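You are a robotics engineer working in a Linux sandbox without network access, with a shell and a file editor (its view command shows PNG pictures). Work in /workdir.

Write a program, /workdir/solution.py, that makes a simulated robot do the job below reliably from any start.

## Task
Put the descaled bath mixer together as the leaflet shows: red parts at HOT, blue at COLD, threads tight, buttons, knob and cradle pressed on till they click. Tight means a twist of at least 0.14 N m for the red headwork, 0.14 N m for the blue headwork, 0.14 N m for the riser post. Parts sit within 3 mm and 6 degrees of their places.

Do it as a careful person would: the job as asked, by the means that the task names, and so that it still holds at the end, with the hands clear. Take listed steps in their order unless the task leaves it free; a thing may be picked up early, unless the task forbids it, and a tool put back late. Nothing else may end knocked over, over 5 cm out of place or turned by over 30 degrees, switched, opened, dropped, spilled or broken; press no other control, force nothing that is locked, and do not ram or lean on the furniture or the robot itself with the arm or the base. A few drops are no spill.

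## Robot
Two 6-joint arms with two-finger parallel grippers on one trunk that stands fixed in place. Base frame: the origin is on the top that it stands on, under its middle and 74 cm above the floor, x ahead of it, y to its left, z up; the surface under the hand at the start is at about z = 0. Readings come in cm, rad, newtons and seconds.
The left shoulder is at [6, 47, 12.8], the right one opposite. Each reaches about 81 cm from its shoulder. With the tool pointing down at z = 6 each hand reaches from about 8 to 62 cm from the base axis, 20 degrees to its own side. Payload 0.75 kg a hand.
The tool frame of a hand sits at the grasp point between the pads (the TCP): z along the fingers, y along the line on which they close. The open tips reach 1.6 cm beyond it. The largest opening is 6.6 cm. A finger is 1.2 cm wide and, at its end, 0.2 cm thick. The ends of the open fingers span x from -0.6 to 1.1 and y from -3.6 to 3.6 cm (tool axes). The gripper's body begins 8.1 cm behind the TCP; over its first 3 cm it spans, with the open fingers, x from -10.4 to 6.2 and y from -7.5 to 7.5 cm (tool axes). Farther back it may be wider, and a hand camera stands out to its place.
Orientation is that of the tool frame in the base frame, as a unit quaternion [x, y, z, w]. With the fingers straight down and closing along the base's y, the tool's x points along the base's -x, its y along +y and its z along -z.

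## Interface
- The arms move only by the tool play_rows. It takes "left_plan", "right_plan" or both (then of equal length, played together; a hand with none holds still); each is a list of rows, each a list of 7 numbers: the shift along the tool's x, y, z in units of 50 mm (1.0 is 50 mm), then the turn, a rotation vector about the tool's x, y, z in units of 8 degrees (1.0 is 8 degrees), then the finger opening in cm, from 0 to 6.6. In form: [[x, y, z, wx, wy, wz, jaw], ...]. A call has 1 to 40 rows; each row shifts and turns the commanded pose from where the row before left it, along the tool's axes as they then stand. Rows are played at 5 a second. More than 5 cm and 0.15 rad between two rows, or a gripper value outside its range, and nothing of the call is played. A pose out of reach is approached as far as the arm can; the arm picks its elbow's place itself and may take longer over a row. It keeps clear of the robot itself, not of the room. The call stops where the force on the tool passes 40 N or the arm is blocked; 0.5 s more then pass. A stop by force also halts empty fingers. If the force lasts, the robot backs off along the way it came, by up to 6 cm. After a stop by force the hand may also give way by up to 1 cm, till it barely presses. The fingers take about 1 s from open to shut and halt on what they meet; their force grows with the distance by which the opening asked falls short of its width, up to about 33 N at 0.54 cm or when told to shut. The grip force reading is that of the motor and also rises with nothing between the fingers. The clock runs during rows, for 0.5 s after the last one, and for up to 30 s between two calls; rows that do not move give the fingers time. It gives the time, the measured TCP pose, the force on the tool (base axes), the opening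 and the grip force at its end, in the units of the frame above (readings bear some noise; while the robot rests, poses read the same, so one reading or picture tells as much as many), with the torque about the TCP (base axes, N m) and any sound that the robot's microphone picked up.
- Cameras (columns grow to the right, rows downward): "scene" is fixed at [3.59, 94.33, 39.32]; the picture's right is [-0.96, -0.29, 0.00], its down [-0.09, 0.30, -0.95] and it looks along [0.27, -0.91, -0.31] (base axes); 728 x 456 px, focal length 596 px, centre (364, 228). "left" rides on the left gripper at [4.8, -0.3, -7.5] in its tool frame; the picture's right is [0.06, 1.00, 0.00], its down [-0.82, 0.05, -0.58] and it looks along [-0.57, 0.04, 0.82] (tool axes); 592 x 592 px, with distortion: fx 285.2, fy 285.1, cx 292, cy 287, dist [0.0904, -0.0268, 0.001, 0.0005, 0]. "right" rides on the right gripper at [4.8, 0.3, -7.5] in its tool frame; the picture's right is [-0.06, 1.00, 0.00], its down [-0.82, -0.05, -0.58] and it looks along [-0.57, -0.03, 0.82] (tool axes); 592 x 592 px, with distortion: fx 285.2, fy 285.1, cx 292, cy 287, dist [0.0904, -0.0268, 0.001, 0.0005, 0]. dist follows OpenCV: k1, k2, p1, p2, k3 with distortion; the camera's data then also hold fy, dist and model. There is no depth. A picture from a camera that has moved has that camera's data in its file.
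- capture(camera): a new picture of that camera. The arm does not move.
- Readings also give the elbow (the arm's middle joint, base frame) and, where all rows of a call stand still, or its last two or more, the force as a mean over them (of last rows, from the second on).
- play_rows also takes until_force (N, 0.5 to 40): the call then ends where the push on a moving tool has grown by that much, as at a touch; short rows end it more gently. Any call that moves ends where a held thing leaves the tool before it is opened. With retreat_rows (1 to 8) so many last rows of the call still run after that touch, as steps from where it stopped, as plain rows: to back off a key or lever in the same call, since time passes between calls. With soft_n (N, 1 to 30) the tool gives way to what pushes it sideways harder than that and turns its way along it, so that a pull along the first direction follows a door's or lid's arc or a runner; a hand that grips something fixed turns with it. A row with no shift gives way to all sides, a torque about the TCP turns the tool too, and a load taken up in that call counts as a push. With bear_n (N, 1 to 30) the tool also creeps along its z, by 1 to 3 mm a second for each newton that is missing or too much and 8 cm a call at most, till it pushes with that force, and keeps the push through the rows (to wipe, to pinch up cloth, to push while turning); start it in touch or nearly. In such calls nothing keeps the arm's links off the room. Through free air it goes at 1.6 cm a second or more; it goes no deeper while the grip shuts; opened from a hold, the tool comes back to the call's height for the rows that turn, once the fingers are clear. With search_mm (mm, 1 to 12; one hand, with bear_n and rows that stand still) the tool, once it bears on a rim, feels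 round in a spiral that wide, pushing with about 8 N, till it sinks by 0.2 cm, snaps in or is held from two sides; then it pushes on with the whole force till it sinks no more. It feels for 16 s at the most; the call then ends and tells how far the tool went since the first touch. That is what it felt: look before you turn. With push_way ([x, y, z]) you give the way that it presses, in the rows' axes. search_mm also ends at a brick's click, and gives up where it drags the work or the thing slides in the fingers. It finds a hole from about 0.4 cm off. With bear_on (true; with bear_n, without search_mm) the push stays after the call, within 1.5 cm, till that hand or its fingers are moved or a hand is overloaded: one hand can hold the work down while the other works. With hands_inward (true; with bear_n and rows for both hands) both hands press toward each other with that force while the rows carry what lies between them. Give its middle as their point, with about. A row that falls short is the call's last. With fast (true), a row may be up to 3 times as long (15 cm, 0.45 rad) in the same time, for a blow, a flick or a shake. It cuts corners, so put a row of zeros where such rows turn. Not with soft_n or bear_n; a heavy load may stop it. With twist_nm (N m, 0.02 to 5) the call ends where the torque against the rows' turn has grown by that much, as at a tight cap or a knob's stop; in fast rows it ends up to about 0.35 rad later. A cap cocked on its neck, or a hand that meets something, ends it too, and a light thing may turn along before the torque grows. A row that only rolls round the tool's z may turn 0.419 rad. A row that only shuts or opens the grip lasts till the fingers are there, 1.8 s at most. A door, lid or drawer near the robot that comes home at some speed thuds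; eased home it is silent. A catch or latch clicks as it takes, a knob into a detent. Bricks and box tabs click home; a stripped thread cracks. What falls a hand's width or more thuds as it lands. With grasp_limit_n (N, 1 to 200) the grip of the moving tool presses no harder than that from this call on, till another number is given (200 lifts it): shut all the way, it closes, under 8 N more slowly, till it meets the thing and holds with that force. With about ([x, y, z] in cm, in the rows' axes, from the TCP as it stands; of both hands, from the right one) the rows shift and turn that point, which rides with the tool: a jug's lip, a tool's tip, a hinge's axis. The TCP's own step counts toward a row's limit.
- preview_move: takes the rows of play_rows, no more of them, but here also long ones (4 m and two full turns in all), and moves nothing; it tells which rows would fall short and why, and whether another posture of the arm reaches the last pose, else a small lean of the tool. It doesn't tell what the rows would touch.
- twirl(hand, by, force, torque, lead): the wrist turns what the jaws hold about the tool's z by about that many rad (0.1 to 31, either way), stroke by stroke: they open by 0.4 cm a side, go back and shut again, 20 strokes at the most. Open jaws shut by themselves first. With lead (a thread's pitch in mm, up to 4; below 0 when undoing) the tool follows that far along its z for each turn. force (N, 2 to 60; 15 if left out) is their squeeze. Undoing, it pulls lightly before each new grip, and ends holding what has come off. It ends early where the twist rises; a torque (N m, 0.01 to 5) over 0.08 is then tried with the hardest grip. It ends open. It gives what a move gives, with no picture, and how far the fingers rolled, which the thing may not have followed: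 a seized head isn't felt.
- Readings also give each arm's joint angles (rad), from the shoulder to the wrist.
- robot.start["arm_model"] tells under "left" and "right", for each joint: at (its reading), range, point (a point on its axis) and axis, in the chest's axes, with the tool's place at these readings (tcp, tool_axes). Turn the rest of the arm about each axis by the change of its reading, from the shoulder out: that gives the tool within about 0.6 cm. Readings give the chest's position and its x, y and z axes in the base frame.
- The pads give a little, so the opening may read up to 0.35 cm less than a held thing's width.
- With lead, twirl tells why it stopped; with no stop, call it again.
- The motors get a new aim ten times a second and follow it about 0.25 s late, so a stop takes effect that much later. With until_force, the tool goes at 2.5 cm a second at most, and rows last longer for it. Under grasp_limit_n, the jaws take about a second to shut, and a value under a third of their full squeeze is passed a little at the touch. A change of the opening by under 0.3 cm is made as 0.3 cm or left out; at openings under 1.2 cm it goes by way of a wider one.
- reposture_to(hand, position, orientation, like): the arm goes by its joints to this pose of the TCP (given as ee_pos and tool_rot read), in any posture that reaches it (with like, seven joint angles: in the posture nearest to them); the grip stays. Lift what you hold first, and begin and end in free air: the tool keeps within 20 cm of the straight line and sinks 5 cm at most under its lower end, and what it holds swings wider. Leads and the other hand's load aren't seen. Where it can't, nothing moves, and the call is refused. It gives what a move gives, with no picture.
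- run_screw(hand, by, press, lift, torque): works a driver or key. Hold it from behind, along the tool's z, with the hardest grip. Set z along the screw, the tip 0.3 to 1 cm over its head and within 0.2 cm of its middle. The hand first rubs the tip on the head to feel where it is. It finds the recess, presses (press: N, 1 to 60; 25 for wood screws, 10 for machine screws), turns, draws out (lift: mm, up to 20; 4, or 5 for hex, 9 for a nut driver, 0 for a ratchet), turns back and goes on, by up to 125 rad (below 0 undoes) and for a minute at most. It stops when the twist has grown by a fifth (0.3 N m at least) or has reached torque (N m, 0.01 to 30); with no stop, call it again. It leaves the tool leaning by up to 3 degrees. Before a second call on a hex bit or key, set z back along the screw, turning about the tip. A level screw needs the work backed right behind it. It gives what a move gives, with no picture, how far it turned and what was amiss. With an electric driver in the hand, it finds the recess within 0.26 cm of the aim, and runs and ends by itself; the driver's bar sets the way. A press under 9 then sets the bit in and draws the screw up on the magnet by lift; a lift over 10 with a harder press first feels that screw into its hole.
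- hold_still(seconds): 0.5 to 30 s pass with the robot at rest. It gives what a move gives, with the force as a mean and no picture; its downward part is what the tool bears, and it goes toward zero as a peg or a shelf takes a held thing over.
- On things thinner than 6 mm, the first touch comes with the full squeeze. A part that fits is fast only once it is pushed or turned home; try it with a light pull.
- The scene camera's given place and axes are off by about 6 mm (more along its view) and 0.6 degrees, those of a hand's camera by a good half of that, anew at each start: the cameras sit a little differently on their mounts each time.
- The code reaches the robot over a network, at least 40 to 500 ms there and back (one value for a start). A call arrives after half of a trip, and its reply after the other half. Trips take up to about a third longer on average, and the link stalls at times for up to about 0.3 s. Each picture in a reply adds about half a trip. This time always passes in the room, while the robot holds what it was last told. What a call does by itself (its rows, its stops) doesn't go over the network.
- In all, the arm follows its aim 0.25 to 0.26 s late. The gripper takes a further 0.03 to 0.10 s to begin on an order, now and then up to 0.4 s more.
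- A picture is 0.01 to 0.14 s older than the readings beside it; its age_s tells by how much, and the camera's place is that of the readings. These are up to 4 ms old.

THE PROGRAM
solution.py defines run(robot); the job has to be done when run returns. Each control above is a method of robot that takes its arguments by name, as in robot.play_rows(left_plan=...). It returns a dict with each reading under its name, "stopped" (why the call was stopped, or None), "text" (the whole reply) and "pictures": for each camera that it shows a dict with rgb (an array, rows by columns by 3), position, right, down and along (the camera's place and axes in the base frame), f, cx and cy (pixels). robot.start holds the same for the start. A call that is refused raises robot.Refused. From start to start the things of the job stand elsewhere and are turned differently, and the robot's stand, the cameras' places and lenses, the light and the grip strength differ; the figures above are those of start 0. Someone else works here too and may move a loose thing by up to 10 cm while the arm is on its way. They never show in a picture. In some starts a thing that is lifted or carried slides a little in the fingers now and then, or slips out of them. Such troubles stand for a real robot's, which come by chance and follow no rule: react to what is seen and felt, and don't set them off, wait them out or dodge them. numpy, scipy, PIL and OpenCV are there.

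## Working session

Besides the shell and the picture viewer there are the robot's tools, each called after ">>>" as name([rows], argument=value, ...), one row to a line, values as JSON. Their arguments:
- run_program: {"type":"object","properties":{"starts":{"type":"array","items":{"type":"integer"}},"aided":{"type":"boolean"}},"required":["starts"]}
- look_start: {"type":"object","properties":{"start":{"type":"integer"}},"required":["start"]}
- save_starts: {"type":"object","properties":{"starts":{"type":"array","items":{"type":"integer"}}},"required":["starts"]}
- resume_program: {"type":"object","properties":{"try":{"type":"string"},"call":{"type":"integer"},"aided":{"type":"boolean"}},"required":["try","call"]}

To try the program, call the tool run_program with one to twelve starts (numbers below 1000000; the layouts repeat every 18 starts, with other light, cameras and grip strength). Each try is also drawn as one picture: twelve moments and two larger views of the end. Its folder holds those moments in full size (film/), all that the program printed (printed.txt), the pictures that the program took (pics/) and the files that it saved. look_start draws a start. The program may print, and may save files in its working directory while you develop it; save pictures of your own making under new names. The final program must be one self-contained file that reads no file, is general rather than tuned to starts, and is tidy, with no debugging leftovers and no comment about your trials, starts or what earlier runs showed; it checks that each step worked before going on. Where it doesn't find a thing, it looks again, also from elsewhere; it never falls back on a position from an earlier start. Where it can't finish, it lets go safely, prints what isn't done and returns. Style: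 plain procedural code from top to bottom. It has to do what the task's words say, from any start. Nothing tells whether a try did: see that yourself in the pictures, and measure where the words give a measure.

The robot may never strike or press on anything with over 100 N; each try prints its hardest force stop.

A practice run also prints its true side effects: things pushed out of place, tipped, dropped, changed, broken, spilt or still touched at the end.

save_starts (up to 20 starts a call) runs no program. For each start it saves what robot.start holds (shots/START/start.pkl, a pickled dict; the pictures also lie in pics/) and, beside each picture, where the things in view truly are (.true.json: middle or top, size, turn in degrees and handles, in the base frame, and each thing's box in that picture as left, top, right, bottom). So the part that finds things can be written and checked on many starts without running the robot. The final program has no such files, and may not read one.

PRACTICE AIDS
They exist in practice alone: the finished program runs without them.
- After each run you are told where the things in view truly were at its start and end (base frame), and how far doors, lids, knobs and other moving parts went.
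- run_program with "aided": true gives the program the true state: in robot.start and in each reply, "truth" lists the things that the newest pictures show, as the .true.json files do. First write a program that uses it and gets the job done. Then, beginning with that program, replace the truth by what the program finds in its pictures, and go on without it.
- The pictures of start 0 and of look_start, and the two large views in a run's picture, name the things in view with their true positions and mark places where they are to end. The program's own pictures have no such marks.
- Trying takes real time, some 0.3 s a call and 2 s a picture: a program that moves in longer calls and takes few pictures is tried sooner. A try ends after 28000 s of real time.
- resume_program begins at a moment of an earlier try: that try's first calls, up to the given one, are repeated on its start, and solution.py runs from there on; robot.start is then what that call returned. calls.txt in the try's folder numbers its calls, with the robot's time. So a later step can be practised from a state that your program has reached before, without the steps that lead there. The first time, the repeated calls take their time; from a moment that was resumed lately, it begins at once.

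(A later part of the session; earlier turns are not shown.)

View /workdir/v/a.png

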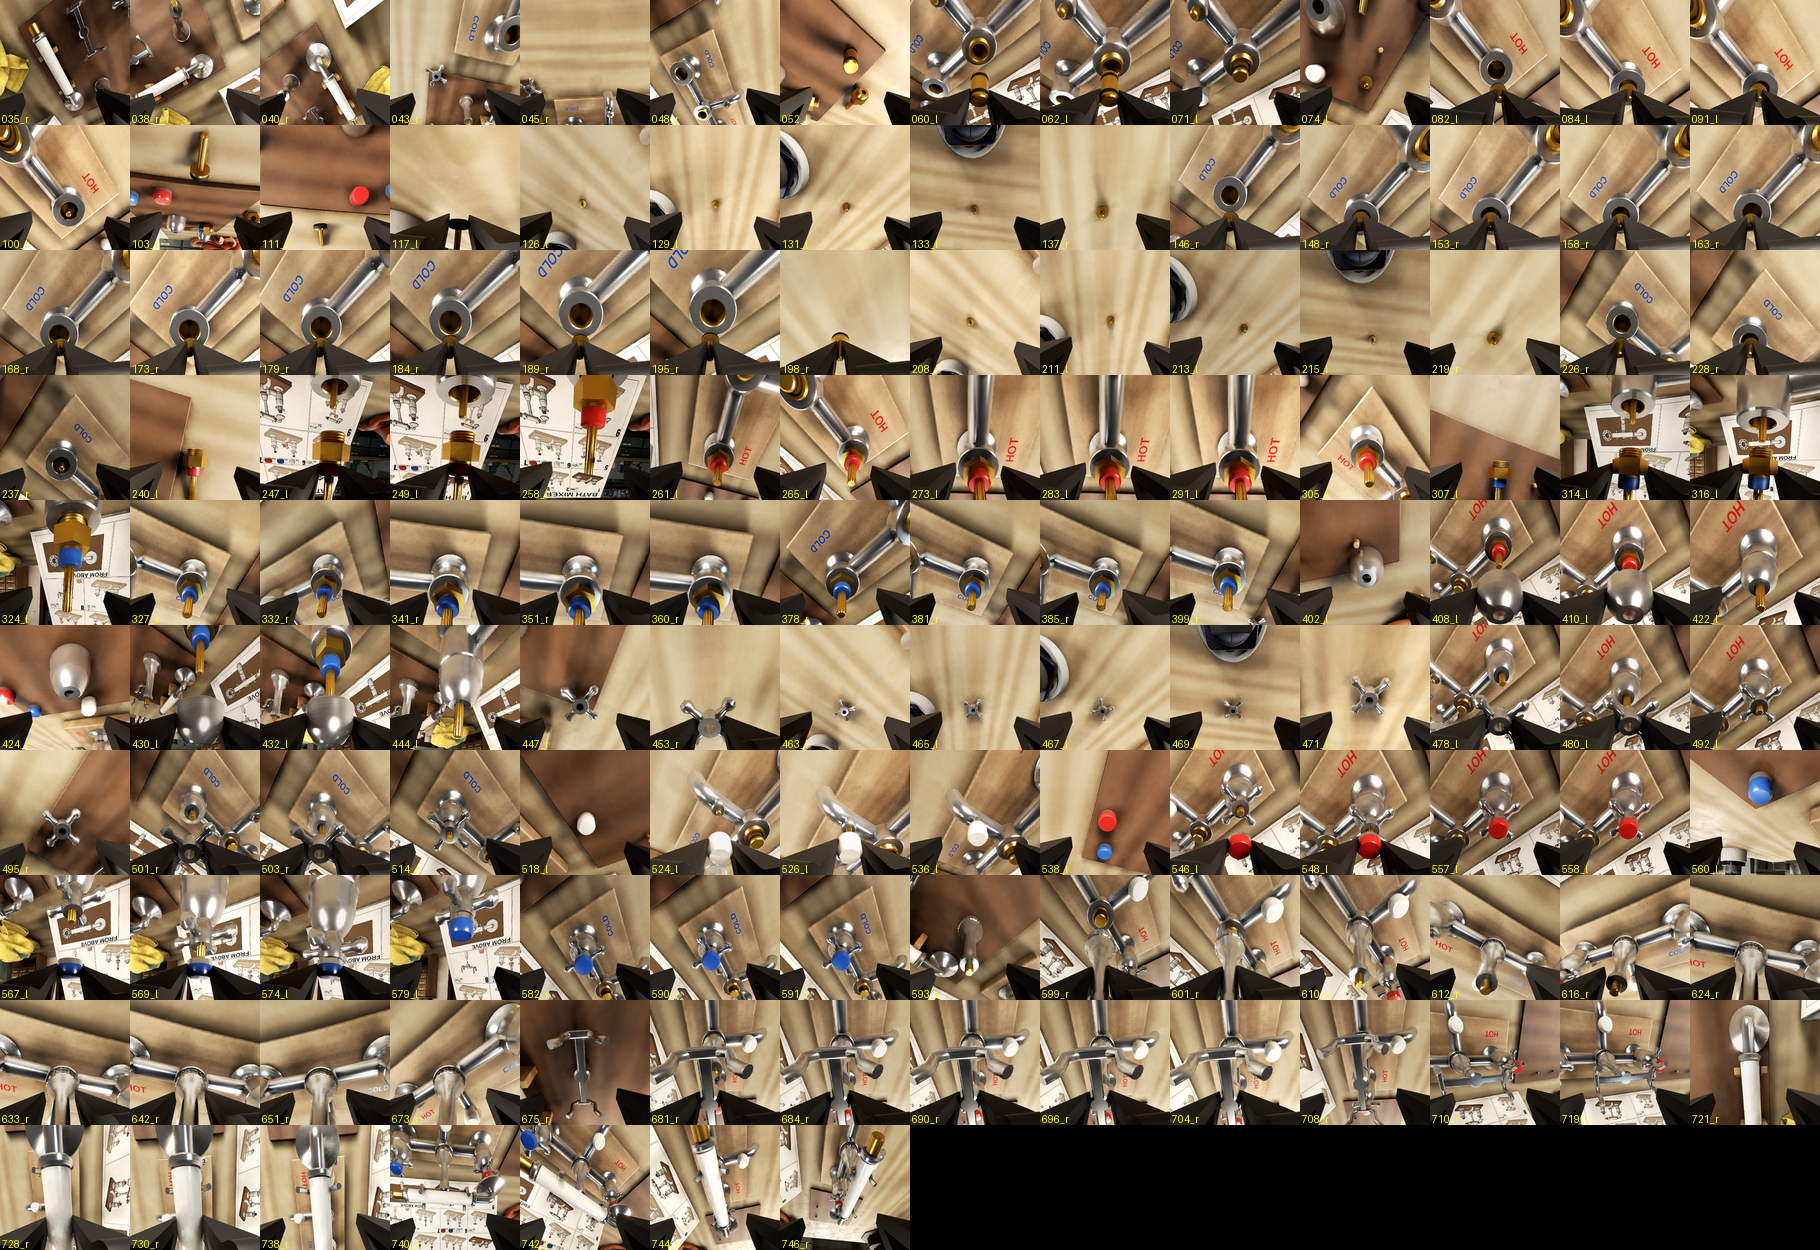

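View /workdir/v/b.png

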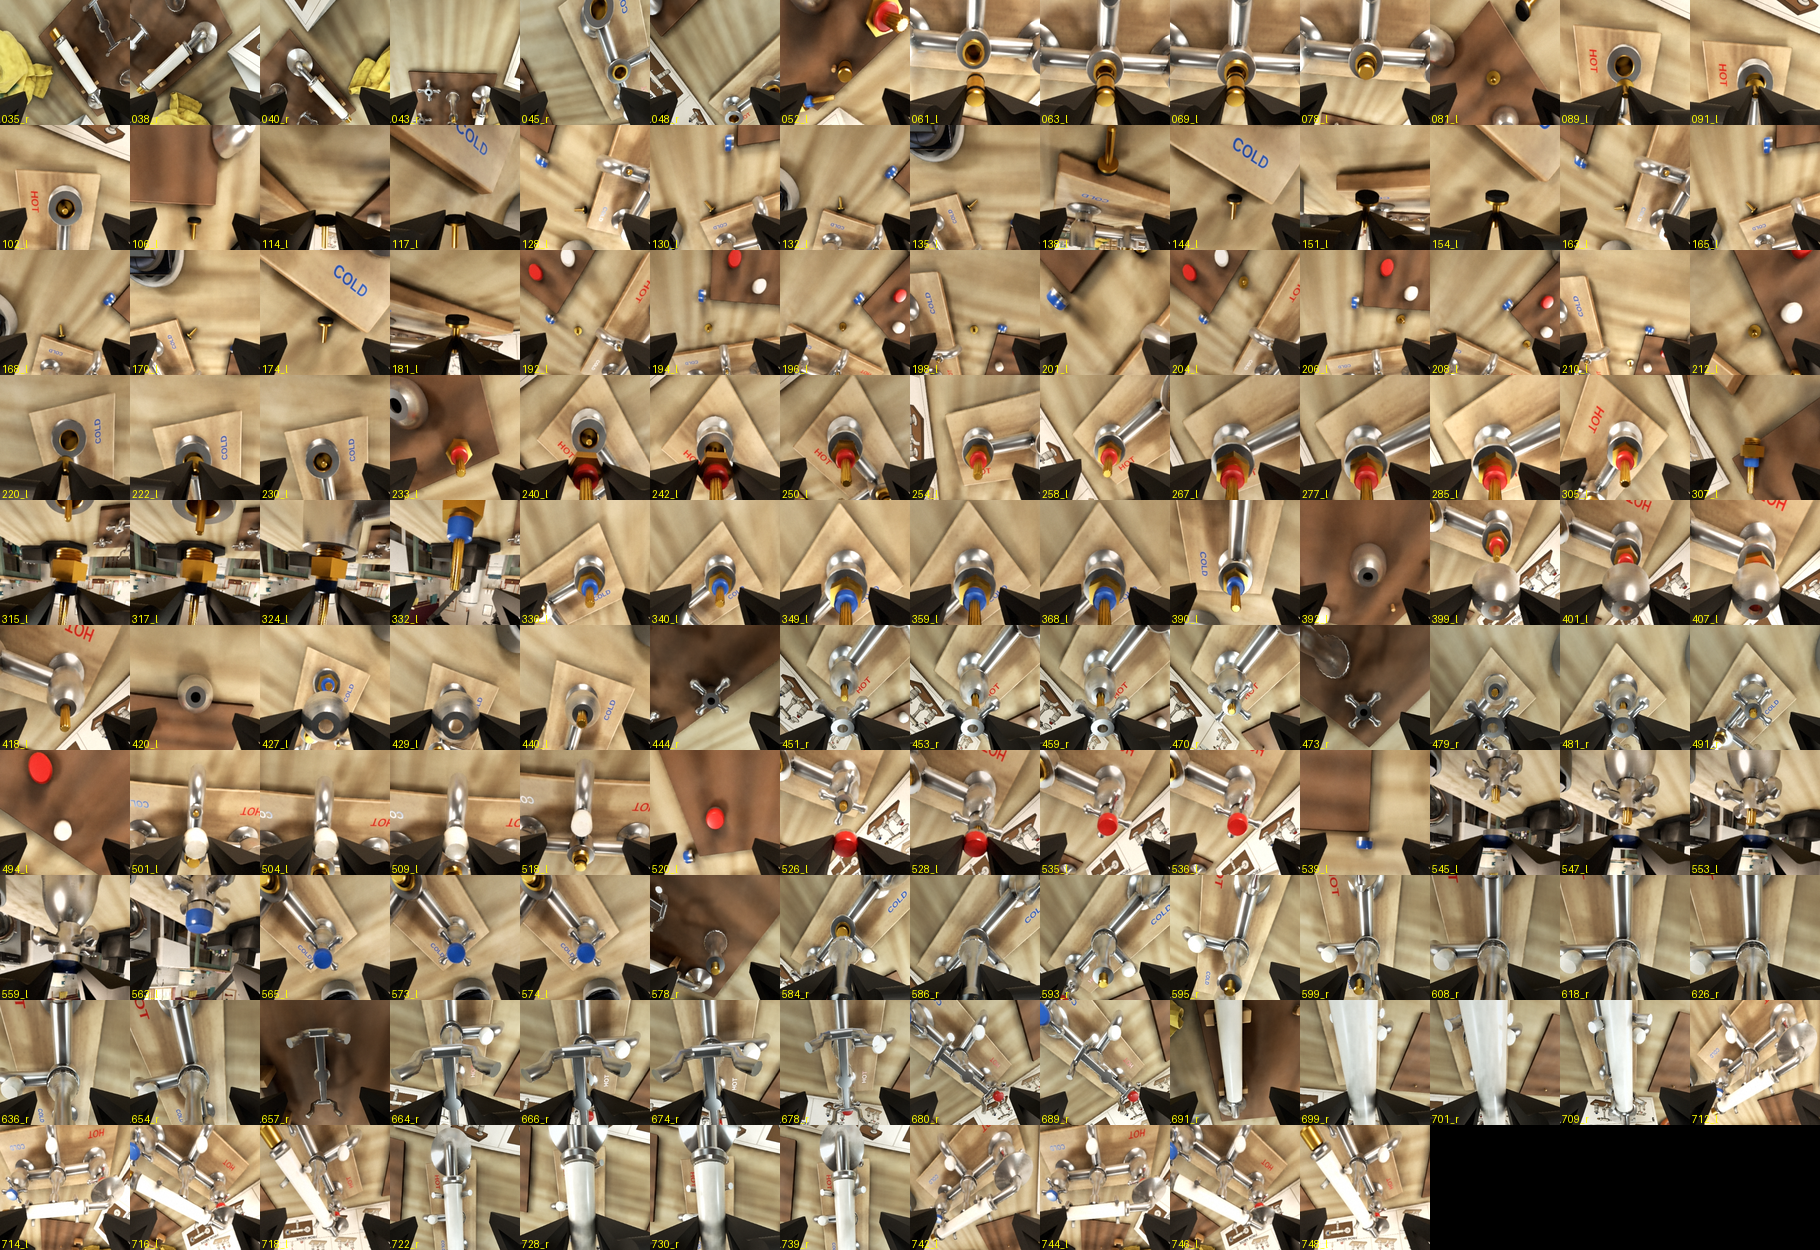

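```bash
cd /workdir && cmp solution.py runs/031_start294/solution.py && echo "identical to the file that was run"; grep -nE "^(import|from) " solution.py; grep -nE "open\(|np\.load|pickle|imread|imwrite|truth|dbg|#DEV|^class |start [0-9]|trial" solution.py; grep -n "print(" solution.py; python3 -m py_compile solution.py && echo compiles
```

```text
identical to the file that was run
5:from functools import lru_cache
6:from itertools import product
8:import cv2
9:import numpy as np
10:from scipy.linalg import block_diag
11:from scipy.spatial import cKDTree
12:from scipy.spatial.transform import Rotation
24:class Setback(Exception):
2268:            print(f"Not done: the {thing['kind']} stands {np.degrees(askew):.0f} degrees askew.")
2365:                print("While clearing the hands:", setback)
2381:        print(f"Not done ({trouble}):", ", ".join(step["kind"] for step in todo))
compiles
```

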